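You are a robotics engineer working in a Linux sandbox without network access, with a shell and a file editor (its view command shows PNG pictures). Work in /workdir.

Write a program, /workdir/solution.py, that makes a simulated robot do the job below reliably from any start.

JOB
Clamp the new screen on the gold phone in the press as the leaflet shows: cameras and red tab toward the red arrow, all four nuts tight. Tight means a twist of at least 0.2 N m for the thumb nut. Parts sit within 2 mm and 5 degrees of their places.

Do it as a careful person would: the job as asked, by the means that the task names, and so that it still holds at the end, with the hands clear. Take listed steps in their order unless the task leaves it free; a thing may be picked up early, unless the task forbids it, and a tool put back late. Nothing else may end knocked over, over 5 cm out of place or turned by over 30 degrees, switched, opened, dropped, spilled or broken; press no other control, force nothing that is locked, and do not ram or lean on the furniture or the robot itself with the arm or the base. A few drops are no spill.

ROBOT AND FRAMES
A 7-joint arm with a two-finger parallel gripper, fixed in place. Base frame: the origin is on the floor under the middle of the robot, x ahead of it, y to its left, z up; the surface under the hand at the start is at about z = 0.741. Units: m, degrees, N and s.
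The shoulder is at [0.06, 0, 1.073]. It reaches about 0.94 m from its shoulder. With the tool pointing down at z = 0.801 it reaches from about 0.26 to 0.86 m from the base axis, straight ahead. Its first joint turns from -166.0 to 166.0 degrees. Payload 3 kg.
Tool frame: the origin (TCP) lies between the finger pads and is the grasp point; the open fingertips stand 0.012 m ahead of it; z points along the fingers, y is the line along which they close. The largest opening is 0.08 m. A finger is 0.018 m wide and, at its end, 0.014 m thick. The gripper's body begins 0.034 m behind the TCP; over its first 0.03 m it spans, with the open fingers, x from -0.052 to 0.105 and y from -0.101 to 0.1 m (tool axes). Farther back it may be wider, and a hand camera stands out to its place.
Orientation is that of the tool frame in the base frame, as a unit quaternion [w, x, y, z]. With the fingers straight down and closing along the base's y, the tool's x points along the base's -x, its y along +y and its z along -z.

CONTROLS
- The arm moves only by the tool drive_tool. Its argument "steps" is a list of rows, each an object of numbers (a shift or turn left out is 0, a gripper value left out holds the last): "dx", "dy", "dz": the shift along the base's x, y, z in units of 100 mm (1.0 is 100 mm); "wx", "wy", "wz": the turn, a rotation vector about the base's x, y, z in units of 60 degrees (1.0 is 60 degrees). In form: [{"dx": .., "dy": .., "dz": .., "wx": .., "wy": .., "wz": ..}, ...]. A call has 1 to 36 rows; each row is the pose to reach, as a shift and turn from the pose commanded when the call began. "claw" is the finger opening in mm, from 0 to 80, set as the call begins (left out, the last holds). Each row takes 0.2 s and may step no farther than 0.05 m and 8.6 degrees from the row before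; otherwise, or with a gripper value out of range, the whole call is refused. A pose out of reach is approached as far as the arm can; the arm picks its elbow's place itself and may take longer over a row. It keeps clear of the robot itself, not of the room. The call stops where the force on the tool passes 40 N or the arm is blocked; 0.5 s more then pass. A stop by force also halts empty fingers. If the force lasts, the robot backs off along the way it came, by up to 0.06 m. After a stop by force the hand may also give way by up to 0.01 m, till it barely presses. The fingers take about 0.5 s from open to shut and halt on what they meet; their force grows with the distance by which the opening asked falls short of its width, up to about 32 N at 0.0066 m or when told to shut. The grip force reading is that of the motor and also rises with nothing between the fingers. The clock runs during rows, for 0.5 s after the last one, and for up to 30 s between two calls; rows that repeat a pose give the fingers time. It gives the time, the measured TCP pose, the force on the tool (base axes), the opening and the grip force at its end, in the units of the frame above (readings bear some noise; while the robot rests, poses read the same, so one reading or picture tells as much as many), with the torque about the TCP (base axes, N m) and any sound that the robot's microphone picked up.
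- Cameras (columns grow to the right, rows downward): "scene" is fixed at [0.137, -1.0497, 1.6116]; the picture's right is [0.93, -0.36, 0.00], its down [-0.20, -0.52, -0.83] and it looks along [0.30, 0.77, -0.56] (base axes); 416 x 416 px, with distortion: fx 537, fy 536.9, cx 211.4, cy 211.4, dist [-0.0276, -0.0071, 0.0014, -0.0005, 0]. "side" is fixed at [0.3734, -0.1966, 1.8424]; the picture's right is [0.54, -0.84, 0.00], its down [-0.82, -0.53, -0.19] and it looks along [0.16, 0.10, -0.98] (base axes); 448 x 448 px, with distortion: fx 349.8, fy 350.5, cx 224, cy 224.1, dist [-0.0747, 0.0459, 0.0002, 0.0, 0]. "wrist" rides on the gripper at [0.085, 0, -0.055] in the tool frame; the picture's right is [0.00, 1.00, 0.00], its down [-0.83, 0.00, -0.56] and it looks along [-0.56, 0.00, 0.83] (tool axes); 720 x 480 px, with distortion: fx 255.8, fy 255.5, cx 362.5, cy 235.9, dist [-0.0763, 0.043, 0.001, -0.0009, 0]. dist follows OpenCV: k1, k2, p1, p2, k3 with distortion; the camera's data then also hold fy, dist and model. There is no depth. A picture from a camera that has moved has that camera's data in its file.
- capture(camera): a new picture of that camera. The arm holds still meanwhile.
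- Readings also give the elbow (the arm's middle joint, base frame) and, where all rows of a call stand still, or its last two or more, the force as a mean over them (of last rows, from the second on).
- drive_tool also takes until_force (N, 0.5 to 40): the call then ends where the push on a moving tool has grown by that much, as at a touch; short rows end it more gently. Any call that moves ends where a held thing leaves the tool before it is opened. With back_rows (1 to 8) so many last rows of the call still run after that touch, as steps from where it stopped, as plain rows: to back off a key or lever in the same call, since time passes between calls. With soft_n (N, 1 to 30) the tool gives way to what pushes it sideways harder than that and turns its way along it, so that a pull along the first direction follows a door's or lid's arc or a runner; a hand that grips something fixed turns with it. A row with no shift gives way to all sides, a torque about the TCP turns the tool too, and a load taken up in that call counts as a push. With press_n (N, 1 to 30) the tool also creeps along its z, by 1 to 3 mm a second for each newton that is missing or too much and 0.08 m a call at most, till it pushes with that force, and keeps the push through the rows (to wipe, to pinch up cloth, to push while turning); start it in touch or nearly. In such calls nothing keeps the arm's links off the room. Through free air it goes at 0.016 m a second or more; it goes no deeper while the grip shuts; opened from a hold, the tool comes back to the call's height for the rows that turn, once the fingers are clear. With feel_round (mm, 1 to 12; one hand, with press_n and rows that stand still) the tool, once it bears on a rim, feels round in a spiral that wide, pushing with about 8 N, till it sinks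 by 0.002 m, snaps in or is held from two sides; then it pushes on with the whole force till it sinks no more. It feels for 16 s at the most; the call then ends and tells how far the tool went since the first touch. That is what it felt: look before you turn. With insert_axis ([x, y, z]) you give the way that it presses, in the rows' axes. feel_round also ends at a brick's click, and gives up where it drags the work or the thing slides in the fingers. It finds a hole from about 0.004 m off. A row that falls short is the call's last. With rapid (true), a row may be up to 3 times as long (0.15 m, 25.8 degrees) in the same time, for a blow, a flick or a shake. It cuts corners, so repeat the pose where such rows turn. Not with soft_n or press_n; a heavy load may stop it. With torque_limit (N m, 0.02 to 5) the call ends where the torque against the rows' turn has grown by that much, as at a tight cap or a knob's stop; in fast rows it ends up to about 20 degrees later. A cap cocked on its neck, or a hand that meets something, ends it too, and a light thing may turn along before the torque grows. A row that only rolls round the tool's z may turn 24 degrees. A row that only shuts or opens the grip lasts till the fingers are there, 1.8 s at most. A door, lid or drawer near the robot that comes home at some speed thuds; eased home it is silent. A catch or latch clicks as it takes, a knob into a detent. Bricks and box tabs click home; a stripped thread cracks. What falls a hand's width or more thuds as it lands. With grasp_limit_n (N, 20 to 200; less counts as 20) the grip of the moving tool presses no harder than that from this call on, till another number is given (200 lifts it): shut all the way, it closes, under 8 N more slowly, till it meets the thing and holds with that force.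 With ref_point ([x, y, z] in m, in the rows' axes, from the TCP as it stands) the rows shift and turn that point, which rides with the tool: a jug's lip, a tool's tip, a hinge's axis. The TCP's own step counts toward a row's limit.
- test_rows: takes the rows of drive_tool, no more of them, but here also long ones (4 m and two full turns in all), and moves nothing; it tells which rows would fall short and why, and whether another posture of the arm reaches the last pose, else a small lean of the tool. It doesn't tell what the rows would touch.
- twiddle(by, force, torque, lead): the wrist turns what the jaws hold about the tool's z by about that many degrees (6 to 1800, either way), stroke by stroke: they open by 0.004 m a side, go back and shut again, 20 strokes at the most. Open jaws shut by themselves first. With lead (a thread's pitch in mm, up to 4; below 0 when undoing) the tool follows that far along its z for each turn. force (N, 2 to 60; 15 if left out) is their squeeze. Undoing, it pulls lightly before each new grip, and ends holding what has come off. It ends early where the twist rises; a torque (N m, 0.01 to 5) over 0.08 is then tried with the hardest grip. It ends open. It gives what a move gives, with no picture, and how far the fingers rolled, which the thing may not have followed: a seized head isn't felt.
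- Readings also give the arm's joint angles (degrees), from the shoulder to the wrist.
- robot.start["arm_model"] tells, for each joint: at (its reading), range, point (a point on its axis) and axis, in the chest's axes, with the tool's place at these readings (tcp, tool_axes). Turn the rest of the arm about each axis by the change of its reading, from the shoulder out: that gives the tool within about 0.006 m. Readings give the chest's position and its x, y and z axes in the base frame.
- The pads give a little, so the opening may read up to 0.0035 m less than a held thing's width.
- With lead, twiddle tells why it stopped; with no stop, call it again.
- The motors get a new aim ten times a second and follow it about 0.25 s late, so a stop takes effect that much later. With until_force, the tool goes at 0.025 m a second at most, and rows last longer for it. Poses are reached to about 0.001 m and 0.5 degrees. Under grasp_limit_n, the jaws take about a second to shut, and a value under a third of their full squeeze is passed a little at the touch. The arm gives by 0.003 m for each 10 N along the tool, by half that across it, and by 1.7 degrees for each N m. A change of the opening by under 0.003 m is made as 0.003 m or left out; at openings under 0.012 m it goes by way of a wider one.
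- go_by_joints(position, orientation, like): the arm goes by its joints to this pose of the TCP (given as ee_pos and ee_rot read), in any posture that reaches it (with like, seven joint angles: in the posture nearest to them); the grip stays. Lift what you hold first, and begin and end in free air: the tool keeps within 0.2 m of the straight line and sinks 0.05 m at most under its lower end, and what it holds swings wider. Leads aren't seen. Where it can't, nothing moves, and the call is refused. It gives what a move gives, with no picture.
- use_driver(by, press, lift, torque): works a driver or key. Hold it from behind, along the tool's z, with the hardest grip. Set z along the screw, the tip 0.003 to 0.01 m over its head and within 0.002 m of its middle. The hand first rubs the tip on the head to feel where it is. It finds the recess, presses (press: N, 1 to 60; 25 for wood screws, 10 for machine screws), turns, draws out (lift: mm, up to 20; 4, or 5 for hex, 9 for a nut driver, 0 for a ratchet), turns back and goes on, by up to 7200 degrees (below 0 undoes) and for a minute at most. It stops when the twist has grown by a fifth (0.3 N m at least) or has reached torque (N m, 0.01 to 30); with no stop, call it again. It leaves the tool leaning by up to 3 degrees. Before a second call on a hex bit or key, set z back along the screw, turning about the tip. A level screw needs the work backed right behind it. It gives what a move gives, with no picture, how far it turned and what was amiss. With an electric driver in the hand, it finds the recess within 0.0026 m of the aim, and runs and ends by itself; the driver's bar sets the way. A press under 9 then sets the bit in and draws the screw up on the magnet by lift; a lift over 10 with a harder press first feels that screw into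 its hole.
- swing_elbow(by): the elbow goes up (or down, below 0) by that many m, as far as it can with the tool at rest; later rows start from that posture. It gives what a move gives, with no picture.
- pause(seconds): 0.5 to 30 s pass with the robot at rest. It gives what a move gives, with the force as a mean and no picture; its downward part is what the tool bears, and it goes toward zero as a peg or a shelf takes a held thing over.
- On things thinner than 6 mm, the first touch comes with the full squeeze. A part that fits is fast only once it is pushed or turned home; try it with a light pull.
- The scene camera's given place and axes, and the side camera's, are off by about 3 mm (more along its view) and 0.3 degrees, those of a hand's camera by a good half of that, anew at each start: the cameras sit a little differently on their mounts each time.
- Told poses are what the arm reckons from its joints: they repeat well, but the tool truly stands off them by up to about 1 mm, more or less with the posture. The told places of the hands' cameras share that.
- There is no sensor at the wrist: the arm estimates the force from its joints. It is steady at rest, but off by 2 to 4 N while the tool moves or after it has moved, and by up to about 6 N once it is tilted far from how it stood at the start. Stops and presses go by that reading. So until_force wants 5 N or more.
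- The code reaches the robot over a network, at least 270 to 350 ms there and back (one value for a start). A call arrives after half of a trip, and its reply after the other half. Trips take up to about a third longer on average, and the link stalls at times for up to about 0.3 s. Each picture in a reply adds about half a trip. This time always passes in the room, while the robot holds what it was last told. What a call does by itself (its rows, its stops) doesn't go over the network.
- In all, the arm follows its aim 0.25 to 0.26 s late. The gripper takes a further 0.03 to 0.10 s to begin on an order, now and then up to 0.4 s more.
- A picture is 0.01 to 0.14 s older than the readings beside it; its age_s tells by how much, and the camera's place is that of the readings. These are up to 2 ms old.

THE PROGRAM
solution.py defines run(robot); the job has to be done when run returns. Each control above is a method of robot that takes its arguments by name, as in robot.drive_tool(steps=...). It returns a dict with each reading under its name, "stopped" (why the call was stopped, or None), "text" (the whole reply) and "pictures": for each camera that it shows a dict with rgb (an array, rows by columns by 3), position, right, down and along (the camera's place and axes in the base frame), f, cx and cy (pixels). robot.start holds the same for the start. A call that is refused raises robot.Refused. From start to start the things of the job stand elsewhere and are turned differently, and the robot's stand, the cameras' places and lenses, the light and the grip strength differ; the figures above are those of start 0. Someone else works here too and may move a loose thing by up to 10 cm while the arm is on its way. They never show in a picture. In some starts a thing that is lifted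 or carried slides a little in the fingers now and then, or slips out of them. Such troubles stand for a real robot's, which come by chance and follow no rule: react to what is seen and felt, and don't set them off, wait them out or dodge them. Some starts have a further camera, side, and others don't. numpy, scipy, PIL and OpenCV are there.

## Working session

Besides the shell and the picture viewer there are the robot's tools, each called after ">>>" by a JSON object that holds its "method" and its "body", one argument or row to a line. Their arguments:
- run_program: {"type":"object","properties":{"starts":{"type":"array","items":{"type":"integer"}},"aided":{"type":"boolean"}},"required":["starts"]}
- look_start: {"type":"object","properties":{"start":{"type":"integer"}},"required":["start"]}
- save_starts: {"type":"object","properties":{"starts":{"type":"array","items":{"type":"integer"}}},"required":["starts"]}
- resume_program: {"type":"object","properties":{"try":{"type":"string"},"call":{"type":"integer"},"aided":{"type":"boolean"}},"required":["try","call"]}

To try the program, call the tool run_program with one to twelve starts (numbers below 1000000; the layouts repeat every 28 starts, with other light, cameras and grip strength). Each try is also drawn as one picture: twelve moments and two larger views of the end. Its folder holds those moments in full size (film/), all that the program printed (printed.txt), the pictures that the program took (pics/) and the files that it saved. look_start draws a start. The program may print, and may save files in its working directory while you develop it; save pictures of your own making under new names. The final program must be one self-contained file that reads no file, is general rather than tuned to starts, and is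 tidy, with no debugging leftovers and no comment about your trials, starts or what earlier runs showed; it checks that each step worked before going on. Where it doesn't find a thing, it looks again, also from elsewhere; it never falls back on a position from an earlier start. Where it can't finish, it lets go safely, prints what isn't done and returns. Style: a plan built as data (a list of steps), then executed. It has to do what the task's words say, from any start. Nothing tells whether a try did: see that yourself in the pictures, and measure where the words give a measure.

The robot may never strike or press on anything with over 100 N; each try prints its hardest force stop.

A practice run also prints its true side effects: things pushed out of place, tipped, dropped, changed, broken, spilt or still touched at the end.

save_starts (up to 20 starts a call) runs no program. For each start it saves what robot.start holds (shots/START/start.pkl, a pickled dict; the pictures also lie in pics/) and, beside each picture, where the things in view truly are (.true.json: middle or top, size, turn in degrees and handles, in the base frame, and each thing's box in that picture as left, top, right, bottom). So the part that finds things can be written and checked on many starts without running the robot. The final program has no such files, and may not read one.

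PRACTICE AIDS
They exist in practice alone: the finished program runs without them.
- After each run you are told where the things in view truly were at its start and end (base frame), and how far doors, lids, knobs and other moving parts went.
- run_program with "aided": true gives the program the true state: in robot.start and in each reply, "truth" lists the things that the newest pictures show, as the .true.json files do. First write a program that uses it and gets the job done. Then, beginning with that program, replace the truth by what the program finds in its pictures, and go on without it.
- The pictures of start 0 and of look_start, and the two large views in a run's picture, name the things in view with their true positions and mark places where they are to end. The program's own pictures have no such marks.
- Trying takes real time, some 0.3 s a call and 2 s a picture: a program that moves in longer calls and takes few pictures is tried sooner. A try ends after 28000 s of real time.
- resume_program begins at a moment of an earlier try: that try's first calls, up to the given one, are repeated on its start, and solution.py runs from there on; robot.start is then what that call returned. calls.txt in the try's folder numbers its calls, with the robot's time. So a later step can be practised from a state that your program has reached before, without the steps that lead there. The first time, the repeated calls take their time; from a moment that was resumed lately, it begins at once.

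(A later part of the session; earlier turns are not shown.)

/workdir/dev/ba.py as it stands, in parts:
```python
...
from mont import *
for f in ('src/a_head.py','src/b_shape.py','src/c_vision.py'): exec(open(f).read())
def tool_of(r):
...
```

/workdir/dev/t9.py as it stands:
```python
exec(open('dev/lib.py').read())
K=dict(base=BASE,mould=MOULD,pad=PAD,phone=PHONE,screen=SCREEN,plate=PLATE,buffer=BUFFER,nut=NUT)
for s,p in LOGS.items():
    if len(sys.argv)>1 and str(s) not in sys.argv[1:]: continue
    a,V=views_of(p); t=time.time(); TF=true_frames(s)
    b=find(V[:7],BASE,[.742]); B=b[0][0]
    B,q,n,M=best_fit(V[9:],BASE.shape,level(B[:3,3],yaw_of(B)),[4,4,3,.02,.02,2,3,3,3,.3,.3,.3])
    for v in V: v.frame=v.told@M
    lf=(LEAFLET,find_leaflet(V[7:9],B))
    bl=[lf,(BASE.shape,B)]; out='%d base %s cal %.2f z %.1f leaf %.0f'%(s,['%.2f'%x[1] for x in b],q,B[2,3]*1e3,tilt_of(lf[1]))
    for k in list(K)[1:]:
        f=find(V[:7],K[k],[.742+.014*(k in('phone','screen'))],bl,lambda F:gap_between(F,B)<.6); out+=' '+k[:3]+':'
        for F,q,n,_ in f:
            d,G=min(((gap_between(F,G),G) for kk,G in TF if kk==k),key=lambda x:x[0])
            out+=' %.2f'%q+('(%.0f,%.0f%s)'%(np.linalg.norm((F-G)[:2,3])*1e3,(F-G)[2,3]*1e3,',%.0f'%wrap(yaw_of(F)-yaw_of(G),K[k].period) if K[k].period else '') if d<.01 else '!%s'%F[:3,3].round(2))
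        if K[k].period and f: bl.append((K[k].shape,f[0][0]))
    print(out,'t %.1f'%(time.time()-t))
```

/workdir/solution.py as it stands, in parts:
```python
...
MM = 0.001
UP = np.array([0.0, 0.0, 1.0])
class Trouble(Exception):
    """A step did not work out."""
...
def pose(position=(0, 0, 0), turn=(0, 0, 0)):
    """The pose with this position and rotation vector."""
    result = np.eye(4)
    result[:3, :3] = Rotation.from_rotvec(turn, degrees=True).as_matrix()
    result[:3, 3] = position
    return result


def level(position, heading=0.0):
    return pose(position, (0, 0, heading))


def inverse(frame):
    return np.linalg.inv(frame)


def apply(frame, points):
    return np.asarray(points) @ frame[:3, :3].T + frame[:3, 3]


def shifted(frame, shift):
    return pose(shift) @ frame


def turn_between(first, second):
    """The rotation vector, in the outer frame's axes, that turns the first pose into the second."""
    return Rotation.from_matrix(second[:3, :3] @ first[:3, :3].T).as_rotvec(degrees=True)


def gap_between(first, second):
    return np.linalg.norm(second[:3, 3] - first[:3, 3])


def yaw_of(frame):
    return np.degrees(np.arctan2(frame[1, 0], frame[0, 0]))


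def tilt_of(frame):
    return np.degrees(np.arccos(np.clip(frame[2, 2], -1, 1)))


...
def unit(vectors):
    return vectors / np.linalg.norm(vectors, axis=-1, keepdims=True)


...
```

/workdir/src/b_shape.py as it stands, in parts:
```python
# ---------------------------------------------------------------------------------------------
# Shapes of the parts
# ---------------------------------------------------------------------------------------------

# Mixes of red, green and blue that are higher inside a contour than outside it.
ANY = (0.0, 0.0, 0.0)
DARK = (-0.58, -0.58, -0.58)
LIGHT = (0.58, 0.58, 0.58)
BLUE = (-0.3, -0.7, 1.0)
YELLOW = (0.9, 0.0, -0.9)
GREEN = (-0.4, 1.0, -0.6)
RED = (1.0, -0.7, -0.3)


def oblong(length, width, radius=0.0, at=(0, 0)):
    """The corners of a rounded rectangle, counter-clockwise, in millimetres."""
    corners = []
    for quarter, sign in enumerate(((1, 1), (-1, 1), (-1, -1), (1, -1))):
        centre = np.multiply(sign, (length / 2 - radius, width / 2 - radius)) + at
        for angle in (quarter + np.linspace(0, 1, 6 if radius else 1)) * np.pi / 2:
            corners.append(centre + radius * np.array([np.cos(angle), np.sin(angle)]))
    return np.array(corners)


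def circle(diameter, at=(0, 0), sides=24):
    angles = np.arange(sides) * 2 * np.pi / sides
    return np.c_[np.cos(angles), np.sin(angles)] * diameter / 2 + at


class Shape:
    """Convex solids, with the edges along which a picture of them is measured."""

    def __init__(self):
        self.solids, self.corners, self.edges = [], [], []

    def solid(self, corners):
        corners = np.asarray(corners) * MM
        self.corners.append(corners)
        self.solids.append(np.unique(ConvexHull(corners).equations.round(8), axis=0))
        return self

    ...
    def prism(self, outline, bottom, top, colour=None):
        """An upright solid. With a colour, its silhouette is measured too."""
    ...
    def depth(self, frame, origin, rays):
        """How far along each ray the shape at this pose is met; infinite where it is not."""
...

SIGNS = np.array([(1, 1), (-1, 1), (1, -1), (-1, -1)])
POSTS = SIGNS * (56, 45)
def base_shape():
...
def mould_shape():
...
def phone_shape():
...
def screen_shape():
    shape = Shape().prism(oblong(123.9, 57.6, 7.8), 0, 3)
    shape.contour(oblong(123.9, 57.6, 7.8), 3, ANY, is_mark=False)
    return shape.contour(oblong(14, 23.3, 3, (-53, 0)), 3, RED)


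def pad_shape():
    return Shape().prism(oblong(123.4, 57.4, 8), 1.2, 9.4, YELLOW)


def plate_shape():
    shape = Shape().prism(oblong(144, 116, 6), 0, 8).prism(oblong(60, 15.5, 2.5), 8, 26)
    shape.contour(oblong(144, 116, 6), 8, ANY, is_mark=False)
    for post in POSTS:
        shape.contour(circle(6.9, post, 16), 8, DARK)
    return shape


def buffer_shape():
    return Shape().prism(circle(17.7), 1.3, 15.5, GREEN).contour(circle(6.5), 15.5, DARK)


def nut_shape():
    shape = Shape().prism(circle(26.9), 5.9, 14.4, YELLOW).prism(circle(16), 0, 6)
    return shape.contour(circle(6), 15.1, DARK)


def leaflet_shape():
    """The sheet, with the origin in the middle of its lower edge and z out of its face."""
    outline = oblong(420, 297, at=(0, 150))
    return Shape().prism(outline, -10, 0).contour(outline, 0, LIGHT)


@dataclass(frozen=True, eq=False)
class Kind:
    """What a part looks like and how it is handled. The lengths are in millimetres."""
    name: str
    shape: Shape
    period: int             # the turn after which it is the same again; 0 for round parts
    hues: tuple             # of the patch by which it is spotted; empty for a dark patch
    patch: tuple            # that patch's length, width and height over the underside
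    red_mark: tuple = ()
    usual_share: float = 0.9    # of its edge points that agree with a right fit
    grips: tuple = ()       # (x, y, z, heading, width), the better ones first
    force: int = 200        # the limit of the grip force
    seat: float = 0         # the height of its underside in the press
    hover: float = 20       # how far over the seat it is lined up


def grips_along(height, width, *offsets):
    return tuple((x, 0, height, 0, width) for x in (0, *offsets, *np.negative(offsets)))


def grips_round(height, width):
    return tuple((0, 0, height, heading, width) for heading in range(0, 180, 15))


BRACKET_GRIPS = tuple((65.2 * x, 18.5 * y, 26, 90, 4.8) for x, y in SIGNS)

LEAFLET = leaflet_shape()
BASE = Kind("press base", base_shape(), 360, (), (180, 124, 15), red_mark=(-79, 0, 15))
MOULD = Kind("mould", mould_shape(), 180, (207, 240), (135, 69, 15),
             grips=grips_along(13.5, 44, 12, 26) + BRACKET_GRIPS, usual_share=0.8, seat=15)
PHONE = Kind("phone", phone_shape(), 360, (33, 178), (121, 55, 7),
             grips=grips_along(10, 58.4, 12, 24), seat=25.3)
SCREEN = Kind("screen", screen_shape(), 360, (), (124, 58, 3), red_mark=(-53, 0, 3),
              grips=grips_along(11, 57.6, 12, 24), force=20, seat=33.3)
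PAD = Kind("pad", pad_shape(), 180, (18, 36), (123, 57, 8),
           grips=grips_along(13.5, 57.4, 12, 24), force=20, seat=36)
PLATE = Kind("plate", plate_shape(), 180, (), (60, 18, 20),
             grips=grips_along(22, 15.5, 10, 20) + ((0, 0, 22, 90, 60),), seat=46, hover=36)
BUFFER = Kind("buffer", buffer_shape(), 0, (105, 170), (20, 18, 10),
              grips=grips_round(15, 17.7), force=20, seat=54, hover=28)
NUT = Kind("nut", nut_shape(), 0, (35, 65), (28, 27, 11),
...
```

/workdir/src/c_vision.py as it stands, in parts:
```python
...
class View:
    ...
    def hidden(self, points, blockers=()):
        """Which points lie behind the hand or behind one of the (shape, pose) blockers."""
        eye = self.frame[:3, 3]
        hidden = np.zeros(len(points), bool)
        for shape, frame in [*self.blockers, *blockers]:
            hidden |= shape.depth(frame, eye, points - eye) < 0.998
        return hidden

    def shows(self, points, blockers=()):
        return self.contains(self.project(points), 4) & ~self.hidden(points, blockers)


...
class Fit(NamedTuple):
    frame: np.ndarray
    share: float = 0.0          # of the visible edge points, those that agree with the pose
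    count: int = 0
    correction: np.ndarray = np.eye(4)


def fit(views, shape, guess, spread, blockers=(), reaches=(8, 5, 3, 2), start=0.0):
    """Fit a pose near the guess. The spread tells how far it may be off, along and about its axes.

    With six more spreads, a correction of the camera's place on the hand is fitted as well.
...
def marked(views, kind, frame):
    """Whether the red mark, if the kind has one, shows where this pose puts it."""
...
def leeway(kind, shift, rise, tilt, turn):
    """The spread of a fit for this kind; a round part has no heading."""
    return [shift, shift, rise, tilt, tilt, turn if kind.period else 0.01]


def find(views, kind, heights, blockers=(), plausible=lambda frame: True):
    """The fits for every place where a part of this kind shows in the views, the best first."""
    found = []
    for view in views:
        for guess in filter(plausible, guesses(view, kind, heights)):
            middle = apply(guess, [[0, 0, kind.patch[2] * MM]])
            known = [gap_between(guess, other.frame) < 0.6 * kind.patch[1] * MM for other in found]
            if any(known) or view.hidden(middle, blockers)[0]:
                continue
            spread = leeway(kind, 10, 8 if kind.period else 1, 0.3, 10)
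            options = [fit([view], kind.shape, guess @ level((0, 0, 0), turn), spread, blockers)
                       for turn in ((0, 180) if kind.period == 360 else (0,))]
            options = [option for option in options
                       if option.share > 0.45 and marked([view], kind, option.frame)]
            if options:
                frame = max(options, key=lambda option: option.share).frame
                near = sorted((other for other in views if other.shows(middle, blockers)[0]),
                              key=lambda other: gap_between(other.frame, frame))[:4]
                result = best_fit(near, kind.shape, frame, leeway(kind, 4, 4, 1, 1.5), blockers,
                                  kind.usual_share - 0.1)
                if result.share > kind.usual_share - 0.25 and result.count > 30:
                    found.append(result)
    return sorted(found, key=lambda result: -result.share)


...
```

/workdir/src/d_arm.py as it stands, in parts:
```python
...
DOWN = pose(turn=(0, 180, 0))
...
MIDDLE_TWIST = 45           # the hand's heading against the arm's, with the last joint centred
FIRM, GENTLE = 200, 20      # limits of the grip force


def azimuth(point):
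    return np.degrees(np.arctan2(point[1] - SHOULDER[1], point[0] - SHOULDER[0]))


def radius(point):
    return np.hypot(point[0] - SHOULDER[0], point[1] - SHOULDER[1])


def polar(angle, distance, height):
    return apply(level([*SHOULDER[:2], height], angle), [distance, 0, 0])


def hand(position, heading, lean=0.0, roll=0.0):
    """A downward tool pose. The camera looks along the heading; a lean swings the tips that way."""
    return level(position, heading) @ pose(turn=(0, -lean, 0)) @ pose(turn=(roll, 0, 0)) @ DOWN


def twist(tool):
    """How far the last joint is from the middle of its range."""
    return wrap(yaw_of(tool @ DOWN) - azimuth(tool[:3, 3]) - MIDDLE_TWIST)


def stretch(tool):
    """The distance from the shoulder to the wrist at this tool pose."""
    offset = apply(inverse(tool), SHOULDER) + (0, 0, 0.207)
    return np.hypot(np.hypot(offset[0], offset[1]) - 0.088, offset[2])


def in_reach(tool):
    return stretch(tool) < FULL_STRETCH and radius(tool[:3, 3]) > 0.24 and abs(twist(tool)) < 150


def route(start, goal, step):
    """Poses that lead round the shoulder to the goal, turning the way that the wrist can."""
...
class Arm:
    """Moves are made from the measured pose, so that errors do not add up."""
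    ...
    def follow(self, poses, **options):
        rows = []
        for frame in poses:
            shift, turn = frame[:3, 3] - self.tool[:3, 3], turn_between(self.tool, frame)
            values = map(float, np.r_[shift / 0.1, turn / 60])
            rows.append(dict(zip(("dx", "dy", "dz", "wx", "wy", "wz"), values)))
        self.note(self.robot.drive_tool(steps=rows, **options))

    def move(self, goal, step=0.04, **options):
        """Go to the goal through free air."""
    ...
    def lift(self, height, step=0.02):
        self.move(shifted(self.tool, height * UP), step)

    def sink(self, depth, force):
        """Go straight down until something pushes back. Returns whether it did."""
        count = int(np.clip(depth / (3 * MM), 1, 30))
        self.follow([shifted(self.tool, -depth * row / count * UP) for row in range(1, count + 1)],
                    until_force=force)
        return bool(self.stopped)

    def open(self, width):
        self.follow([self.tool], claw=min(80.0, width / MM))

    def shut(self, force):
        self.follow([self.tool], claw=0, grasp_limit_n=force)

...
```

View /workdir/view/a.png

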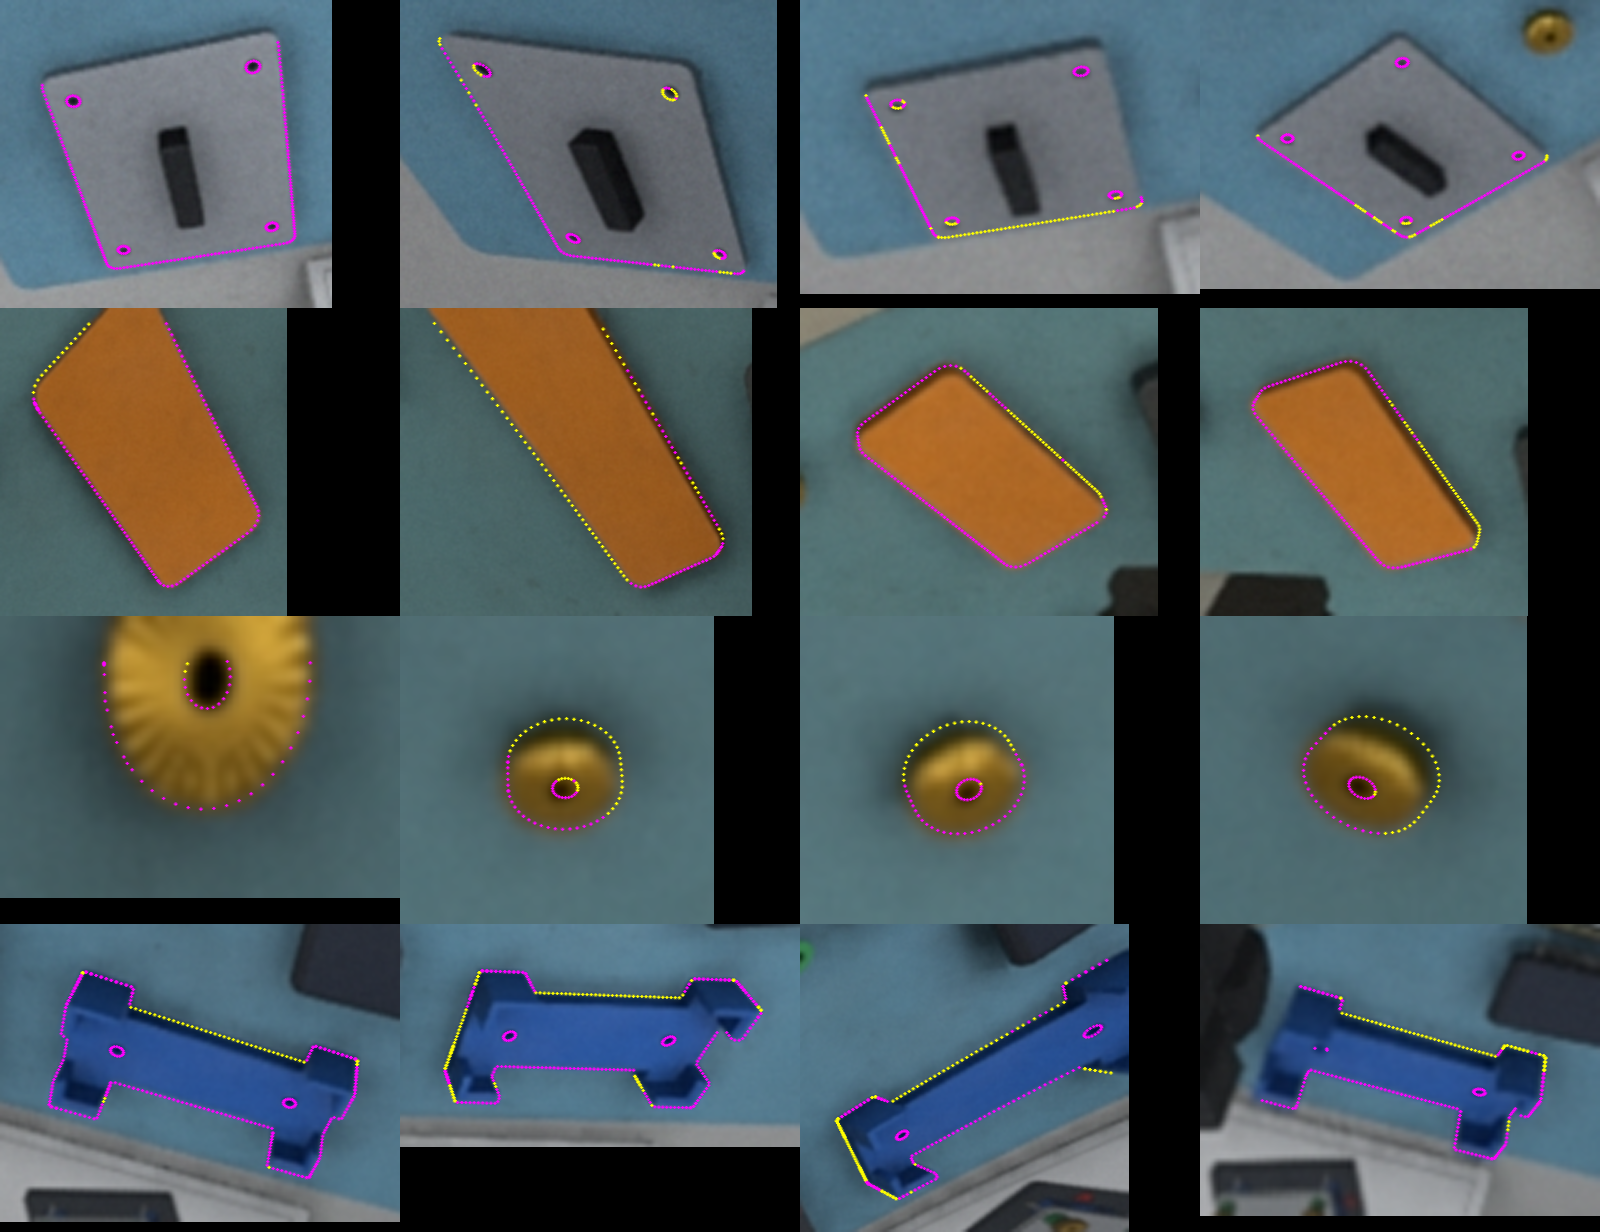

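```bash
cd /workdir && python3 - <<'E'
s=open('src/b_shape.py').read()
a=s.index('@dataclass')
s=s[:a]+'''@dataclass(frozen=True, eq=False)
class Kind:
    """What a part looks like and how it is handled. The lengths are in millimetres."""
    name: str
    shape: Shape
    period: int                 # the turn after which it is the same again; 0 for a round part
    hues: tuple                 # of the patch by which it is spotted; empty for a dark patch
    patch: tuple                # that patch's length, width and height over the underside
    usual_share: float = 0.9    # of its edge points that agree with a right fit
    red_mark: tuple = ()
    grips: tuple = ()           # (x, y, z, heading, width)
    force: int = FIRM
    seat: float = 0             # the height of its underside in the press
    hover: float = 20           # how far over the seat it is lined up

    @property
    def turns(self):
        return [level((0, 0, 0), turn) for turn in range(0, 360, self.period or 15)]


def grips_across(height, width, step, headings=(0,)):
    return tuple((step * x, 0, height, heading, width) for x in range(-2, 3) for heading in headings)


BRACKET_GRIPS = tuple((65.2 * x, 17.5 * y, 26, 90, 4.8) for x, y in SIGNS)

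LEAFLET = leaflet_shape()
WALL = Shape().prism(oblong(1400, 60, at=(0, 205)), 0, 500)
REST = Shape().prism(oblong(104, 46), -14, 0)
BASE = Kind("press base", base_shape(), 360, (), (180, 124, 15), red_mark=(-79, 0, 15))
MOULD = Kind("mould", mould_shape(), 180, (207, 240), (135, 69, 15), 0.8,
             grips=grips_across(13.5, 44, 12) + BRACKET_GRIPS, seat=15)
PHONE = Kind("phone", phone_shape(), 360, (33, 178), (121, 55, 7),
             grips=grips_across(10, 58.4, 11, (0, 180)), seat=25.3)
SCREEN = Kind("screen", screen_shape(), 360, (), (124, 58, 3), red_mark=(-53, 0, 3),
              grips=grips_across(11, 57.6, 11, (0, 180)), force=GENTLE, seat=33.3)
PAD = Kind("pad", pad_shape(), 180, (18, 36), (123, 57, 8), 0.8,
           grips=grips_across(14, 57.4, 11), force=GENTLE, seat=36)
PLATE = Kind("plate", plate_shape(), 180, (), (60, 18, 20), 0.85,
             grips=grips_across(22, 15.5, 10) + ((0, 0, 22, 90, 60),), seat=46, hover=37)
BUFFER = Kind("buffer", buffer_shape(), 0, (105, 170), (20, 18, 10), 0.8,
              grips=((0, 0, 15.5, 0, 17.7),), force=GENTLE, seat=54, hover=29)
NUT = Kind("nut", nut_shape(), 0, (35, 65), (28, 27, 11), 0.75,
           grips=((0, 0, 15.5, 0, 26.9),), seat=75.5, hover=8)


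'''
s=s.replace("SIGNS = np.array(","FIRM, GENTLE = 200, 20          # limits of the grip force\nSIGNS = np.array(")
s=s.replace("SIGNS = np.array([(1, 1), (-1, 1), (1, -1), (-1, -1)])","SIGNS = np.array([(1, 1), (-1, -1), (-1, 1), (1, -1)])")
open('src/b_shape.py','w').write(s)

s=open('src/c_vision.py').read()
s=s.replace("""            known = [gap_between(guess, other.frame) < 0.6 * kind.patch[1] * MM for other in found]
            if any(known) or view.hidden(middle, blockers)[0]:
""","""            if not is_new(guess) or view.hidden(middle, blockers)[0]:
""")
s=s.replace('''the best first."""
    found = []
''','''the best first."""
    found = []

    def is_new(frame):
        return all(gap_between(frame, other.frame) > 0.7 * kind.patch[1] * MM for other in found)

''')
s=s.replace("leeway(kind, 4, 4, 1, 1.5)","leeway(kind, 4, 4, 1, 2)").replace("kind.usual_share - 0.1)","kind.usual_share - 0.05)")
s=s.replace("if result.share > kind.usual_share - 0.25 and result.count > 30:","if result.suits(kind) and is_new(result.frame) and plausible(result.frame):")
s=s.replace('''    correction: np.ndarray = np.eye(4)

''','''    correction: np.ndarray = np.eye(4)

    def suits(self, kind):
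        return self.share > kind.usual_share - 0.27 and self.count > 24

''')
open('src/c_vision.py','w').write(s)

s=open('src/d_arm.py').read()
s=s.replace("FIRM, GENTLE = 200, 20      # limits of the grip force\n","")
a=s.index('    def sink('); b=s.index('    def open(')
s=s[:a]+'''    def creep(self, goal, force):
        """Go down onto the goal, slowly, until something pushes back. Returns whether it did."""
        height = self.tool[2, 3] - goal[2, 3]
        heights = np.linspace(height, 0, int(np.clip(abs(height) / (4 * MM), 2, 30)) + 1)[1:]
        self.follow([shifted(goal, height * UP) for height in heights], until_force=force)
        return bool(self.stopped)

'''+s[b:]
s=s.rstrip('\n')+'''


# ---------------------------------------------------------------------------------------------
# Room for the hand
# ---------------------------------------------------------------------------------------------

def box_points(x, y, z, spacing=5):
    """Points on the faces of a box, whose spans are given in millimetres."""
    axes = [np.linspace(*span, int(np.ceil(np.ptp(span) / spacing)) + 1) for span in (x, y, z)]
    points = np.stack(np.meshgrid(*axes), -1).reshape(-1, 3)
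    return points[((points == points.min(0)) | (points == points.max(0))).any(axis=1)] * MM


BODY_POINTS = np.vstack([
    box_points((-22, 22), (-101, 101), (-60, -30)), box_points((-28, 28), (-101, 101), (-115, -60)),
    box_points((-56, -28), (-15, 15), (-84, -43)), box_points((28, 85), (-8, 8), (-100, -66)),
    box_points((74, 100), (-15, 15), (-85, -45)), box_points((100, 113), (-15, 15), (-80, -53)),
    box_points((-47, 47), (-90, 47), (-210, -112), spacing=15)])
FINGER_POINTS = np.vstack([
    box_points((-9, 9), (0, 15), (-2, 12), 4), box_points((-10, 10), (0, 20), (-14, -2)),
    box_points((-11.5, 11.5), (0, 28), (-34, -14))])


def hand_points(opening):
    finger = FINGER_POINTS + (0, opening / 2, 0)
    return np.vstack([BODY_POINTS, finger, finger * (1, -1, 1)])


def shape_points(shape):
    corners = np.vstack(shape.corners) / MM
    return box_points(*zip(corners.min(axis=0), corners.max(axis=0)))


class Relief:
    """The heights of some (shape, pose) things seen from above, grown sideways by some margins."""
    CELL = 2 * MM

    def __init__(self, things, floor, margins=(3, 6, 10, 16)):
        outlines = [apply(frame, np.vstack(shape.corners))[:, :2] for shape, frame in things]
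        self.origin = np.vstack(outlines).min(axis=0) - 0.03
        heights = np.full(self.cells(np.vstack(outlines).max(axis=0) + 0.03), floor, np.float32)
        sky = 500 * UP
        for (shape, frame), outline in zip(things, outlines):
            low, high = self.cells(outline.min(axis=0)), self.cells(outline.max(axis=0))
            cells = np.mgrid[low[0]:high[0] + 1, low[1]:high[1] + 1].reshape(2, -1)
            ground = np.c_[self.origin + cells.T * self.CELL, np.full(cells.shape[1], floor)]
            tops = sky[2] + (floor - sky[2]) * shape.depth(frame, sky, ground - sky)
            heights[tuple(cells)] = np.maximum(heights[tuple(cells)], tops)
        self.grown = {0: heights}
        for margin in margins:
            size = 2 * int(np.ceil(margin * MM / self.CELL)) + 1
            kernel = cv2.getStructuringElement(cv2.MORPH_ELLIPSE, (size, size))
            self.grown[margin] = cv2.dilate(heights, kernel)

    def cells(self, points):
        return np.rint((points[..., :2] - self.origin) / self.CELL).astype(int)

    def height(self, points, margin=0):
        heights = self.grown[margin]
        return heights[tuple(np.clip(self.cells(points), 0, np.array(heights.shape) - 1).T)]

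    def room(self, points):
        """The widest margin with which the points can come straight down here; 0 if none."""
        widest = 0
        for margin in list(self.grown)[1:]:
            if (points[:, 2] < self.height(points, margin)).any():
                break
            widest = margin
        return widest


'''
open('src/d_arm.py','w').write(s)
E
cat > src/e_bench.py <<'E'
# ---------------------------------------------------------------------------------------------
# The bench: what lies where, and how to get at it
# ---------------------------------------------------------------------------------------------

TABLE = 0.741               # roughly; the press base gives the true height
PARTS = {MOULD: 1, PAD: 1, PHONE: 1, SCREEN: 1, PLATE: 1, BUFFER: 4, NUT: 4}
FINGER_GAP = 14 * MM        # how much wider than a part the fingers open

# Rounds of (turn from the base, radius, height over the table, twist, lean) to look from.
OUTLOOKS = [
    [(25, 0.37, 0.26, 0, 0), (0, 0.37, 0.26, 0, 0), (-25, 0.37, 0.26, 0, 0),
     (-22, 0.62, 0.26, 0, 5), (0, 0.62, 0.26, 0, 5), (22, 0.62, 0.26, 0, 5)],
    [(38, 0.5, 0.3, 0, -10), (12, 0.7, 0.29, 0, -10), (-12, 0.7, 0.29, 0, -10),
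     (-38, 0.5, 0.3, 0, -10), (-12, 0.33, 0.28, 0, -15), (12, 0.33, 0.28, 0, -15)],
    [(15, 0.7, 0.28, 80, 0), (0, 0.45, 0.24, 80, 0), (0, 0.45, 0.24, -70, 0),
     (-15, 0.7, 0.28, -70, 0), (0, 0.7, 0.28, 170, -15)],
]


@dataclass(eq=False)
class Part:
    kind: Kind
    frame: np.ndarray


class Grasp(NamedTuple):
    cost: float
    frame: np.ndarray       # the part's pose, in the one of its equal turns that the grasp is for
    grip: np.ndarray        # the tool's pose in the part's frame
    width: float
    plain: bool             # upright and central enough to put the part into the press


def strain(tool, points, relief):
    """How awkward a tool pose is; infinite where it is out of reach or there is no room."""
    room = relief.room(apply(tool, points)) if in_reach(tool) else 0
    if not room:
        return np.inf
    return 12 / room + (twist(tool) / 100) ** 4 + max(0, stretch(tool) - 0.69) / 0.02


def grasps(kind, frame, relief):
    """The ways to take a part at this pose, the best first."""
    itself, found = Relief([(kind.shape, np.eye(4))], -1, margins=(1,)), []
    for (x, y, z, heading, width), lean, roll in itertools.product(
            kind.grips, range(-32, 33, 8), (0, -7, 7) if kind in (PHONE, SCREEN, PAD) else (0,)):
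        points = hand_points(width * MM + FINGER_GAP)
        grip = hand(np.array([x, y, z]) * MM, heading, lean, roll)
        grip[2, 3] += max(0, (z - 12) * MM - apply(grip, points[len(BODY_POINTS):])[:, 2].min())
        if not itself.room(apply(grip, points)):
            continue
        plain = y == 0 and (abs(lean) <= 16 if kind.period else lean == 0)
        for turn in kind.turns:
            cost = abs(x) / 12 + abs(lean) / 6 + abs(roll) + (width == 60)
            cost += strain(frame @ turn @ grip, points, relief)
            if cost < np.inf:
                found.append(Grasp(cost, frame @ turn, grip, width * MM, plain))
    return sorted(found, key=lambda grasp: grasp.cost)


def easiest(frames, grip, width, relief):
    """Of these poses for a held part, the one that suits the hand best, as (strain, pose)."""
    points = hand_points(width + FINGER_GAP)
    return min(((strain(frame @ grip, points, relief), frame) for frame in frames),
               key=lambda option: option[0])


def seat_of(kind, post=None):
    """A part's place in the frame of the base."""
    return pose(np.r_[(0, 0) if post is None else POSTS[post], kind.seat] * MM)


class Bench:
    """Keeps track of the things on the bench, and moves the hand clear of them."""

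    def __init__(self, robot):
        self.arm = Arm(robot)
        self.base = self.leaflet = None
        self.loose, self.rests = [], []
        self.fitted = {}            # (kind, post): pose in the frame of the base
        self.held = None            # a part whose frame is its pose in the tool frame
        self.held_width = 0.0

    @property
    def table(self):
        return TABLE if self.base is None else self.base[2, 3]

    def press(self):
        return [(BASE.shape, self.base)] + [(kind.shape, self.base @ frame)
                                            for (kind, _), frame in self.fitted.items()]

    def fixtures(self):
        """The rests, the leaflet and the wall behind it."""
        if self.leaflet is None:
            return self.rests
        wall = level(self.leaflet[:3, 3], yaw_of(self.leaflet))
        return self.rests + [(LEAFLET, self.leaflet), (WALL, wall)]

    def things(self, without=None):
        return self.press() + self.fixtures() + [(part.kind.shape, part.frame)
                                                 for part in self.loose if part is not without]

    def relief(self, without=None):
        return Relief(self.things(without), self.table - 4 * MM)

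    def travel(self, goal, opening=None):
        """Rise, go over whatever is on the way, and come down onto the goal."""
        arm, height = self.arm, self.table + 0.2
        if self.base is not None:
            points, relief = hand_points(max(arm.opening, opening or 0)), self.relief()
            if self.held:
                load = apply(self.held.frame, shape_points(self.held.kind.shape))
                points = np.vstack([points, load])
            path = [apply(tool, points) - tool[2, 3] * UP
                    for tool in [arm.tool] + route(arm.tool, goal, 0.012)]
            height = 0.02 + max((relief.height(place, 16) - place[:, 2]).max() for place in path)
        if height > arm.tool[2, 3] + 3 * MM:
            arm.lift(height - arm.tool[2, 3])
        over = shifted(goal, max(0, height - goal[2, 3]) * UP)
        arm.move(over, 0.03 if self.held else 0.045,
                 **({} if opening is None else {"claw": min(80.0, opening / MM)}))
        if over[2, 3] > goal[2, 3]:
            arm.move(goal, 0.02)
        self.check_hold()

    def check_hold(self):
        if self.held and not -5 * MM < self.arm.opening - self.held_width < 4 * MM:
            raise Trouble(f"the {self.held.kind.name} is not in the fingers")

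    def look_from(self, angle, distance, height, turn=0, lean=0):
        self.travel(hand(polar(angle, distance, self.table + height), angle + turn, lean),
                    None if self.held else 0.08)
        return self.look()

    def look(self):
        view = self.arm.look()
        if self.held:
            view.blockers.append((self.held.kind.shape, self.arm.tool @ self.held.frame))
        return view

    def find_base(self):
        """Look round, from the hand's side outward, until the base shows."""
        start = azimuth((self.arm.tool if self.base is None else self.base)[:3, 3])
        angles = sorted({*range(-90, 91, 30), start}, key=lambda angle: abs(angle - start))
        for (distance, height, lean), angle in itertools.product(
                [(0.5, 0.29, 10), (0.62, 0.3, 0), (0.38, 0.26, 0)], angles):
            views = [self.look_from(angle, distance, height, lean=lean)]
            if (PLATE, None) in self.fitted:
                seat = self.fitted[PLATE, None]
                found = [result.frame @ turn @ inverse(seat) for turn in PLATE.turns
                         for result in find(views, PLATE, [self.table + seat[2, 3]])]
                found = [frame for frame in found if marked(views, BASE, frame)]
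            else:
                found = [result.frame for result in find(views, BASE, [self.table])]
            if found:
                self.base = level([*found[0][:2, 3], self.table], yaw_of(found[0]))
                return
        raise Trouble("the press base is nowhere to be seen")

    def calibrate(self):
        """Measure the base, and the camera's place on the hand, from all round."""
        angle, distance = azimuth(self.base[:3, 3]), min(radius(self.base[:3, 3]) - 0.03, 0.7)
        views = [self.look_from(angle, distance, 0.145, turn, lean)
                 for turn, lean in ((-80, 0), (-80, 20), (0, 0), (0, -20), (80, 0))]
        result = best_fit(views, BASE.shape, self.base,
                          [5, 5, 3, 0.02, 0.02, 2, 3, 3, 3, 0.3, 0.3, 0.3])
        if result.share < 0.82 or not marked(views, BASE, result.frame):
            raise Trouble("the pictures of the base do not agree")
        self.base, self.arm.correction = result.frame, result.correction

    def find_leaflet(self):
        """The leaflet stands close behind the press, so the hand has to know it to keep off it."""
        for turn, distance, lean in ((0, 0.58, 35), (0, 0.5, 25), (12, 0.6, 35), (-12, 0.6, 35)):
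            angle = azimuth(self.base[:3, 3]) + turn
            views = [self.look_from(angle + side, distance, 0.26, -side, lean) for side in (2, -2)]
            self.leaflet = find_leaflet(views, self.base)
            if self.leaflet is not None:
                return
        raise Trouble("the leaflet is nowhere to be seen")

    def missing(self, kind):
        return (PARTS[kind] - sum(fitted is kind for fitted, _ in self.fitted)
                - sum(part.kind is kind for part in [*self.loose, self.held] if part))

    def find_parts(self):
        """Find all the parts that are not in the press yet."""
        views, loose = [], []
        for outlooks in OUTLOOKS:
            views += [self.look_from(azimuth(self.base[:3, 3]) + turn, *rest)
                      for turn, *rest in outlooks]
            self.loose = loose
            for kind in PARTS:
                self.spot(views[::-1], kind)
            if not any(self.missing(kind) for kind in PARTS):
                return

    def spot(self, views, kind):
        """Add what is missing of this kind: on its rest, on the table or, if fallen, on the press."""
        rest = self.table + 14 * MM
        layers = [self.table + (layer.seat + (layer is MOULD) * 10) * MM
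                  for layer in (MOULD, PHONE, SCREEN, PLATE, BUFFER)]
        for heights in ([rest] * (kind in (PHONE, SCREEN)) + [self.table], layers):
            if not self.missing(kind):
                return
            relief = self.relief()

            def plausible(frame):
                under = np.maximum(relief.height(frame[:3, 3]), self.table)
                return (gap_between(frame, self.base) < 0.62 and radius(frame[:3, 3]) > 0.24
                        and -5 * MM < frame[2, 3] - under < (20 if kind.period else 5) * MM)

            for result in find(views, kind, heights, self.things(), plausible)[:self.missing(kind)]:
                frame = result.frame
                if kind in (PHONE, SCREEN) and abs(frame[2, 3] - rest) < 6 * MM:
                    self.rests = self.rests + [(REST, level([*frame[:2, 3], rest], yaw_of(frame)))]
                    frame[2, 3] = rest
                elif abs(frame[2, 3] - self.table) < 5 * MM and tilt_of(frame) < 4:
                    frame = level([*frame[:2, 3], self.table], yaw_of(frame))
                self.loose.append(Part(kind, frame))

    def measure_base(self, views):
        """Correct the pose of the base from close by; find it anew if it has been moved."""
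        result = best_fit(views, BASE.shape, self.base, [2, 2, 0.05, 0.02, 0.02, 0.3],
                          self.things()[1:], 0.8)
        if not result.suits(BASE):
            raise Trouble("the base is not where it was")
        self.base = result.frame


E
cat > src/f_job.py <<'E'
# ---------------------------------------------------------------------------------------------
# The job
# ---------------------------------------------------------------------------------------------

POST_TOP = 77 * MM
POST_REACH = 0.786          # how far from the shoulder a nut can be turned with an upright hand
POST_ROOM = 0.05            # what a post needs in front of the leaflet for the hand to swing round
PITCH = 1.0                 # of the thread, in millimetres
TORQUE = 0.4                # twice what counts as tight, as the wrist feels a twist only roughly


class Job(Bench):

    def posts(self, base):
        return apply(base, np.c_[POSTS * MM, np.zeros(4)])

    # Taking and laying down ------------------------------------------------------------------

    def take(self, part, grasp):
        arm, kind = self.arm, part.kind
        self.travel(shifted(grasp.frame @ grasp.grip, 0.045 * UP), grasp.width + FINGER_GAP)
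        view = self.look()
        result = best_fit([view], kind.shape, grasp.frame,
                          leeway(kind, 3, 0.3, 0.5 if kind.period else 0.3, 2),
                          self.things(part), kind.usual_share - 0.05)
        if not result.suits(kind) or not marked([view], kind, result.frame):
            raise Trouble(f"the {kind.name} is not where it was")
        part.frame = result.frame
        goal = shifted(grasp.frame @ grasp.grip, result.frame[:3, 3] - grasp.frame[:3, 3])
        goal = level(result.frame[:3, 3], yaw_of(result.frame) - yaw_of(grasp.frame)) @ shifted(
            goal, -result.frame[:3, 3])
        arm.move(shifted(goal, 0.03 * UP))
        if arm.creep(goal, 9) and arm.tool[2, 3] > goal[2, 3] + 3 * MM:
            raise Trouble(f"the hand met something on its way down to the {kind.name}")
        arm.shut(kind.force)
        frame = inverse(arm.tool) @ part.frame
        self.loose.remove(part)
        self.held, self.held_width = Part(kind, shifted(frame, (0, -(
            frame @ grasp.grip)[1, 3], 0))), grasp.width
        self.check_hold()
        arm.lift(0.025, 0.01)

    def measure_held(self):
        """Take a picture and correct the pose of the held part from it."""
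        view, kind = self.arm.look(), self.held.kind
        result = best_fit([view], kind.shape, self.arm.tool @ self.held.frame,
                          [4, 2, 3, 1, 4, 1] if kind.period else [2, 0.2, 0.5, 0.1, 1, 0.01],
                          self.press(), kind.usual_share - 0.05)
        if not result.suits(kind):
            raise Trouble(f"the {kind.name} does not sit right in the fingers")
        self.held.frame = inverse(self.arm.tool) @ result.frame
        view.blockers.append((kind.shape, result.frame))
        return view

    def let_go(self):
        """Open the fingers and draw them up. Returns the part, which is loose again."""
        part = Part(self.held.kind, self.arm.tool @ self.held.frame)
        self.arm.open(self.held_width + FINGER_GAP)
        self.held = None
        self.loose.append(part)
        self.arm.lift(0.05, 0.015)
        return part

    def free_spot(self, kind, grip, width, also=()):
        """A free place in easy reach to lay a part down with this grip."""
        relief = Relief(self.things() + list(also), self.table - 4 * MM)
        outline = shape_points(kind.shape)
        outline = outline[outline[:, 2] == outline[:, 2].min()] * (1, 1, 0)
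        outline = np.vstack([outline, outline + 0.02 * unit(outline + 1e-9) * (1, 1, 0)])
        angle, options = azimuth(self.base[:3, 3]), []
        for turn, distance in itertools.product(range(-30, 31, 2), np.arange(0.42, 0.72, 0.015)):
            place = polar(angle + turn, distance, self.table)
            if cv2.pointPolygonTest(self.ground, tuple(place[:2] / MM), True) < -50:
                continue
            frames = [level(place, angle + turn + heading) for heading in range(0, 360, 30)]
            frames = [frame for frame in frames if relief.room(apply(frame, outline)) == 16]
            if frames:
                cost, frame = easiest(frames, grip, width, relief)
                options.append((cost + 8 * gap_between(frame, self.base), frame))
        for cost, frame in sorted(options, key=lambda option: option[0])[:40]:
            if cost < np.inf and any(grasp.plain and grasp.cost < 3
                                     for grasp in grasps(kind, frame, relief)):
                return frame
        raise Trouble(f"there is no free place for the {kind.name}")

    def lay_down(self, frame):
        self.travel(shifted(frame @ inverse(self.held.frame), 0.03 * UP))
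        self.measure_held()
        goal = frame @ inverse(self.held.frame)
        self.arm.move(shifted(goal, 0.015 * UP))
        if not self.arm.creep(shifted(goal, -0.008 * UP), 7):
            raise Trouble("there is no table under the free place")
        self.check_hold()
        part = self.let_go()
        part.frame = level([*part.frame[:2, 3], self.table], yaw_of(part.frame))
        return part

    def move_aside(self, part, also=()):
        """Carry a part to a place where it can be taken properly."""
        options = grasps(part.kind, part.frame, self.relief(part))
        if not options:
            raise Trouble(f"the hand cannot get at the {part.kind.name}")
        frame = self.free_spot(part.kind, options[0].grip, options[0].width, also)
        self.take(part, options[0])
        return self.lay_down(frame)

    def fetch(self, kind, post):
        """Take a part of this kind in a grip with which it can go into the press."""
        seats = [self.base @ seat_of(kind, post) @ turn for turn in kind.turns]
        for _ in range(3):
            options = []
            for part in [part for part in self.loose if part.kind is kind]:
                relief = self.relief(part)
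                found = grasps(kind, part.frame, relief)
                options += [(100 + grasp.cost, part, None) for grasp in found[:1]]
                options += [(grasp.cost + easiest(seats, grasp.grip, grasp.width, relief)[0],
                             part, grasp) for grasp in found[:40] if grasp.plain]
            if not options:
                raise Trouble(f"no {kind.name} is in sight and in reach")
            _, part, grasp = min(options, key=lambda option: option[0])
            if grasp:
                return self.take(part, grasp)
            self.move_aside(part)
        raise Trouble(f"the {kind.name} cannot be taken so that it goes into the press")

    # Making room -----------------------------------------------------------------------------

    def shortfall(self, base):
        """How much nearer the base has to come for the hand to work at all four posts."""
        sheet = inverse(level(self.leaflet[:3, 3], yaw_of(self.leaflet)))
        return max(max(radius(post) - POST_REACH, apply(sheet, post)[1] + POST_ROOM)
                   for post in self.posts(base))

    def wanted_base(self):
        inward = -level((0, 0, 0), azimuth(self.base[:3, 3]))[:3, 0]
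        shortfall = self.shortfall(self.base)
        return shifted(self.base, inward * (shortfall + 4 * MM) * (shortfall > 0))

    def clear_round_press(self):
        """Move the small parts that the built-up press would shut in."""
        base = self.wanted_base()
        press = [(BASE.shape, base), (PLATE.shape, base @ seat_of(PLATE))]
        press += [(NUT.shape, base @ seat_of(NUT, post)) for post in range(4)]
        self.ground = cv2.convexHull(np.float32([frame[:2, 3] / MM for _, frame in self.things()]))
        for part in [part for part in self.loose if not part.kind.period]:
            others = [(other.kind.shape, other.frame) for other in self.loose
                      if other is not part and not other.kind.period]
            relief = Relief(press + others + self.fixtures(), self.table - 4 * MM)
            crowded = Relief(press, self.table).height(part.frame[:3, 3], 16) > self.table + MM
            if crowded or not any(grasp.cost < 5.5 for grasp in grasps(part.kind, part.frame, relief)):
                if grasps(part.kind, part.frame, self.relief(part)):
                    self.move_aside(part, press)

    def draw_press_near(self):
        """Draw the base by its posts, each along its diagonal so that the base does not turn."""
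        wanted = self.wanted_base()
        for _ in range(8):
            if self.shortfall(self.base) <= 0:
                return
            others = Relief(self.things()[1:], self.table - 4 * MM)
            footprint, points = shape_points(BASE.shape), hand_points(0.026)
            options = []
            for post, length in itertools.product(self.posts(self.base), range(6, 31, 3)):
                pull = unit(post - self.base[:3, 3]) * length * MM
                moved = shifted(self.base, pull)
                if others.room(apply(moved, footprint)):
                    left = max(self.shortfall(moved) + 2 * MM, 0) + 0.2 * gap_between(moved, wanted)
                    options.append((left, post, pull))
            if not options:
                break
            _, post, pull = min(options, key=lambda option: option[0])
            relief = self.relief()
            heading = np.degrees(np.arctan2(pull[1], pull[0]))
            tools = [hand(post + 0.055 * UP, heading + turn) for turn in (90, -90, 0, 180)]
            tool = min(tools, key=lambda tool: strain(tool, points, relief))
            self.travel(shifted(tool, 0.045 * UP), 0.026)
            if self.arm.creep(tool, 9):
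                raise Trouble("the hand met something on its way down to a post")
            self.arm.shut(FIRM)
            self.arm.move(shifted(self.arm.tool, pull), 0.004)
            self.arm.open(0.026)
            self.base = shifted(self.base, pull)
            self.arm.lift(0.05)
            self.remeasure_base()
        if self.shortfall(self.base) > 8 * MM:
            raise Trouble("the base cannot be drawn within reach")

    def remeasure_base(self):
        angle, distance = azimuth(self.base[:3, 3]), min(radius(self.base[:3, 3]) - 0.02, 0.72)
        views = [self.look_from(angle, distance, 0.16, turn) for turn in (0, 80)]
        result = best_fit(views, BASE.shape, self.base, [6, 6, 0.05, 0.02, 0.02, 4],
                          self.things()[1:])
        if not result.suits(BASE):
            raise Trouble("the base is not where it was")
        self.base = result.frame

    # Building the stack ----------------------------------------------------------------------

    def offset(self, frame, seat):
        """How far a part is beside its seat and over it, and how far it is turned or tilted."""
        local = inverse(self.base @ seat) @ frame
        return np.hypot(*local[:2, 3]), local[2, 3], max(tilt_of(local), abs(yaw_of(local)))

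    def lower_onto(self, kind, post):
        """Line the held part up over its seat and let it down. Returns that seat."""
        arm = self.arm
        seats = [self.base @ seat_of(kind, post) @ turn for turn in kind.turns]
        _, seat = easiest(seats, inverse(self.held.frame), self.held_width, self.relief())
        seat = inverse(self.base) @ seat

        def tool(height):
            return shifted(self.base @ seat @ inverse(self.held.frame), height * UP)

        self.travel(tool(POST_TOP + 0.018 - kind.seat * MM))
        for _ in range(4):
            self.measure_base([self.measure_held()])
            arm.move(tool((kind.hover + 6) * MM), 0.012)
            self.measure_base([self.measure_held()])
            arm.move(tool(kind.hover * MM))
            arm.creep(tool(-4 * MM), 7)
            if arm.tool[2, 3] - tool(0)[2, 3] > 2 * MM:
                arm.creep(tool(-4 * MM), 10)
            self.check_hold()
            self.measure_held()
            beside, over, turned = self.offset(arm.tool @ self.held.frame, seat)
            if beside < 1.5 * MM and over < (kind.hover - 12) * MM * (kind.hover > 20) + 3 * MM:
                return seat
            arm.move(tool((kind.hover + 10) * MM), 0.01)
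        raise Trouble(f"the {kind.name} does not go onto its seat")

    def check_seated(self, part, seat, post):
        view, kind = self.look(), part.kind
        result = best_fit([view], kind.shape, self.base @ seat, leeway(kind, 2, 2, 0.5, 1),
                          self.things(part), kind.usual_share - 0.05)
        beside, over, turned = self.offset(result.frame, seat)
        if not (result.suits(kind) and marked([view], kind, result.frame)
                and beside < 1.6 * MM and abs(over) < 3 * MM and turned < 3):
            raise Trouble(f"the {kind.name} does not sit in its place")
        self.loose.remove(part)
        self.fitted[kind, post] = seat

    def put_in(self, kind, post=None):
        self.fetch(kind, post)
        seat = self.lower_onto(kind, post)
        self.check_seated(self.let_go(), seat, post)


E
cat > src/z_plan.py <<'E'
PLAN = [
    ("find the press base", Job.find_base),
    ("measure the base and the camera", Job.calibrate),
    ("find the leaflet", Job.find_leaflet),
    ("find the parts", Job.find_parts),
    ("clear the room round the press", Job.clear_round_press),
    ("bring the press within reach", Job.draw_press_near),
    ("set the mould on the two pins", Job.put_in, MOULD),
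    ("lay the phone in the mould, cameras toward the arrow", Job.put_in, PHONE),
    ("lay the screen on the phone, red tab toward the arrow", Job.put_in, SCREEN),
    ("lay the pad on the screen", Job.put_in, PAD),
    ("slide the plate onto the four posts", Job.put_in, PLATE),
    *[(f"put a buffer on post {post + 1}", Job.put_in, BUFFER, post) for post in range(4)],
]


def run(robot):
    job = Job(robot)
    for title, action, *arguments in PLAN:
        action(job, *arguments)
E
cat > dev/dbg.py <<'E'


import pickle as _pk, time as _tm, traceback as _tb
_LOG=[]; _R=[None]; _D=[0]
def _P(F): return '%s y%.1f t%.1f'%((F[:3,3]*1000).round(1).tolist(),yaw_of(F),tilt_of(F))
class _Rec:
    def __init__(s,r): s.r=r; s.start=r.start; s.last=r.start; s.Refused=r.Refused; s.n=0; s.pics=0; s.truth=r.start.get('truth')
    def __getattr__(s,name):
        def call(**k):
            o=getattr(s.r,name)(**k); s.n+=1
            if name=='capture': s.pics+=1; s.truth=o.get('truth')
            elif 'ee_pos' in o:
                s.last=o; snd=[l for l in o['text'].split('\n') if l.startswith(('sound','heard','mic')) or 'thud' in l or 'click' in l or 'crack' in l]
                if o['stopped'] or snd or name!='drive_tool': print('      #%d %s t%.0f z%.1f F%s op%.1f | %s %s'%(s.n,name,o['time'],o['ee_pos'][2]*1e3,o['ft_force'],o['opening']*1e3,(o['stopped'] or '')[:75],snd or ''))
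            return o
        return call
def _wrap(cls,name,post=None):
    f=getattr(cls,name)
    def g(self,*a,**k):
        r=f(self,*a,**k)
        if post: post(self,r,*a)
        return r
    setattr(cls,name,g)
_bf=best_fit
def best_fit(views,shape,guess,spread,*a,**k):
    r=_bf(views,shape,guess,spread,*a,**k); import sys; who=sys._getframe(1).f_code.co_name
    if who!='find':
        d=inverse(guess)@r.frame; print('      #%d p%d %s %.2f n%d d%s r%s'%(_R[0].n,_R[0].pics,who,r.share,r.count,(d[:3,3]*1e3).round(1).tolist(),turn_between(np.eye(4),d).round(1).tolist()))
        _LOG.append((who,_R[0].pics,[(v.frame,v.told,v.blockers[0][1]) for v in views],[k.name for k in (BASE,*PARTS) if k.shape is shape],guess,r.frame,_R[0].truth))
    return r
def _gr(self,r,part,g): print('    took',part.kind.name,'cost %.1f'%g.cost,'grip',(g.grip[:3,3]*1e3).round(1).tolist(),'tilt %.0f twist %.0f r %.3f'%(tilt_of(g.grip@DOWN),twist(self.arm.tool),radius(self.arm.tool[:3,3])),'op %.1f'%(self.arm.opening*1e3))
_wrap(Job,'take',_gr)
_wrap(Job,'offset',lambda s,r,*a:print('      offset %.1f over %.1f turn %.1f'%(r[0]*1e3,r[1]*1e3,r[2])))
_wrap(Job,'lay_down',lambda s,r,*a:print('    laid',_P(r.frame)))
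_wrap(Job,'remeasure_base',lambda s,r,*a:print('    base',_P(s.base),'short %.1f'%(s.shortfall(s.base)*1e3) if s.leaflet is not None else ''))
_wrap(Job,'spot',lambda s,r,v,k:s.missing(k) and print('    missing',k.name,s.missing(k),'views',len(v)))
_J=[None]
def _step(title,f):
    def g(job,*a):
        _J[0]=job; print('== #%d t%.0f cpu%.0f %s'%(_R[0].n,_R[0].last['time'],_tm.process_time(),title)); return f(job,*a)
    return g
PLAN=[(t,_step(t,f),*a) for t,f,*a in PLAN]
_run=run
def run(robot):
    import io,sys
    _R[0]=_Rec(robot); out=sys.stdout; f=open('debug.txt','w'); sys.stdout=f
    try: _run(_R[0])
    except Exception: _tb.print_exc(file=f)
    finally: sys.stdout=out; f.close(); _pk.dump(_LOG,open('fits.pkl','wb'))
    L=open('debug.txt').read().split('\n'); print('\n'.join(l[:160] for l in L if l and l[0] not in ' ='),'| last:',[l for l in L if l.startswith('==')][-1])
E
cat > mk.sh <<'E'
#!/bin/sh
cat src/*.py "$@" > solution.py && python3 -c "import ast;ast.parse(open('solution.py').read())"
E
chmod +x mk.sh; ./mk.sh dev/dbg.py; python3 dev/t9.py 43 53
```

```text
43 base ['0.97'] cal 0.98 z 741.8 leaf 61 mou: 0.71(1,1,0) pad: 0.93(1,2,1) pho: 0.86(1,0,0) scr: 0.91(0,1,-0) pla: 0.69![0.32 0.85 0.74] 0.67(2,2,0) buf: 0.92(1,1) 0.91(0,2) 0.90(1,1) 0.89(1,-1) nut: 0.68(0,-0) 0.66(1,-0) 0.65(1,-1) 0.63(0,1) t 17.5
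53 base ['0.98'] cal 0.99 z 741.0 leaf 61 mou: 0.85(2,-2,1) pad: 0.97(2,-2,0) pho: 0.90(2,-4,0) scr: 0.91(2,-1,-0) pla: 0.93(2,-1,1) buf: 0.97(1,-0) 0.94(1,-1) 0.92(1,-1) 0.83(0,-2) nut: 0.84(1,-1) 0.78(0,-1) 0.73(0,-1) 0.73(1,-1) t 13.7
```

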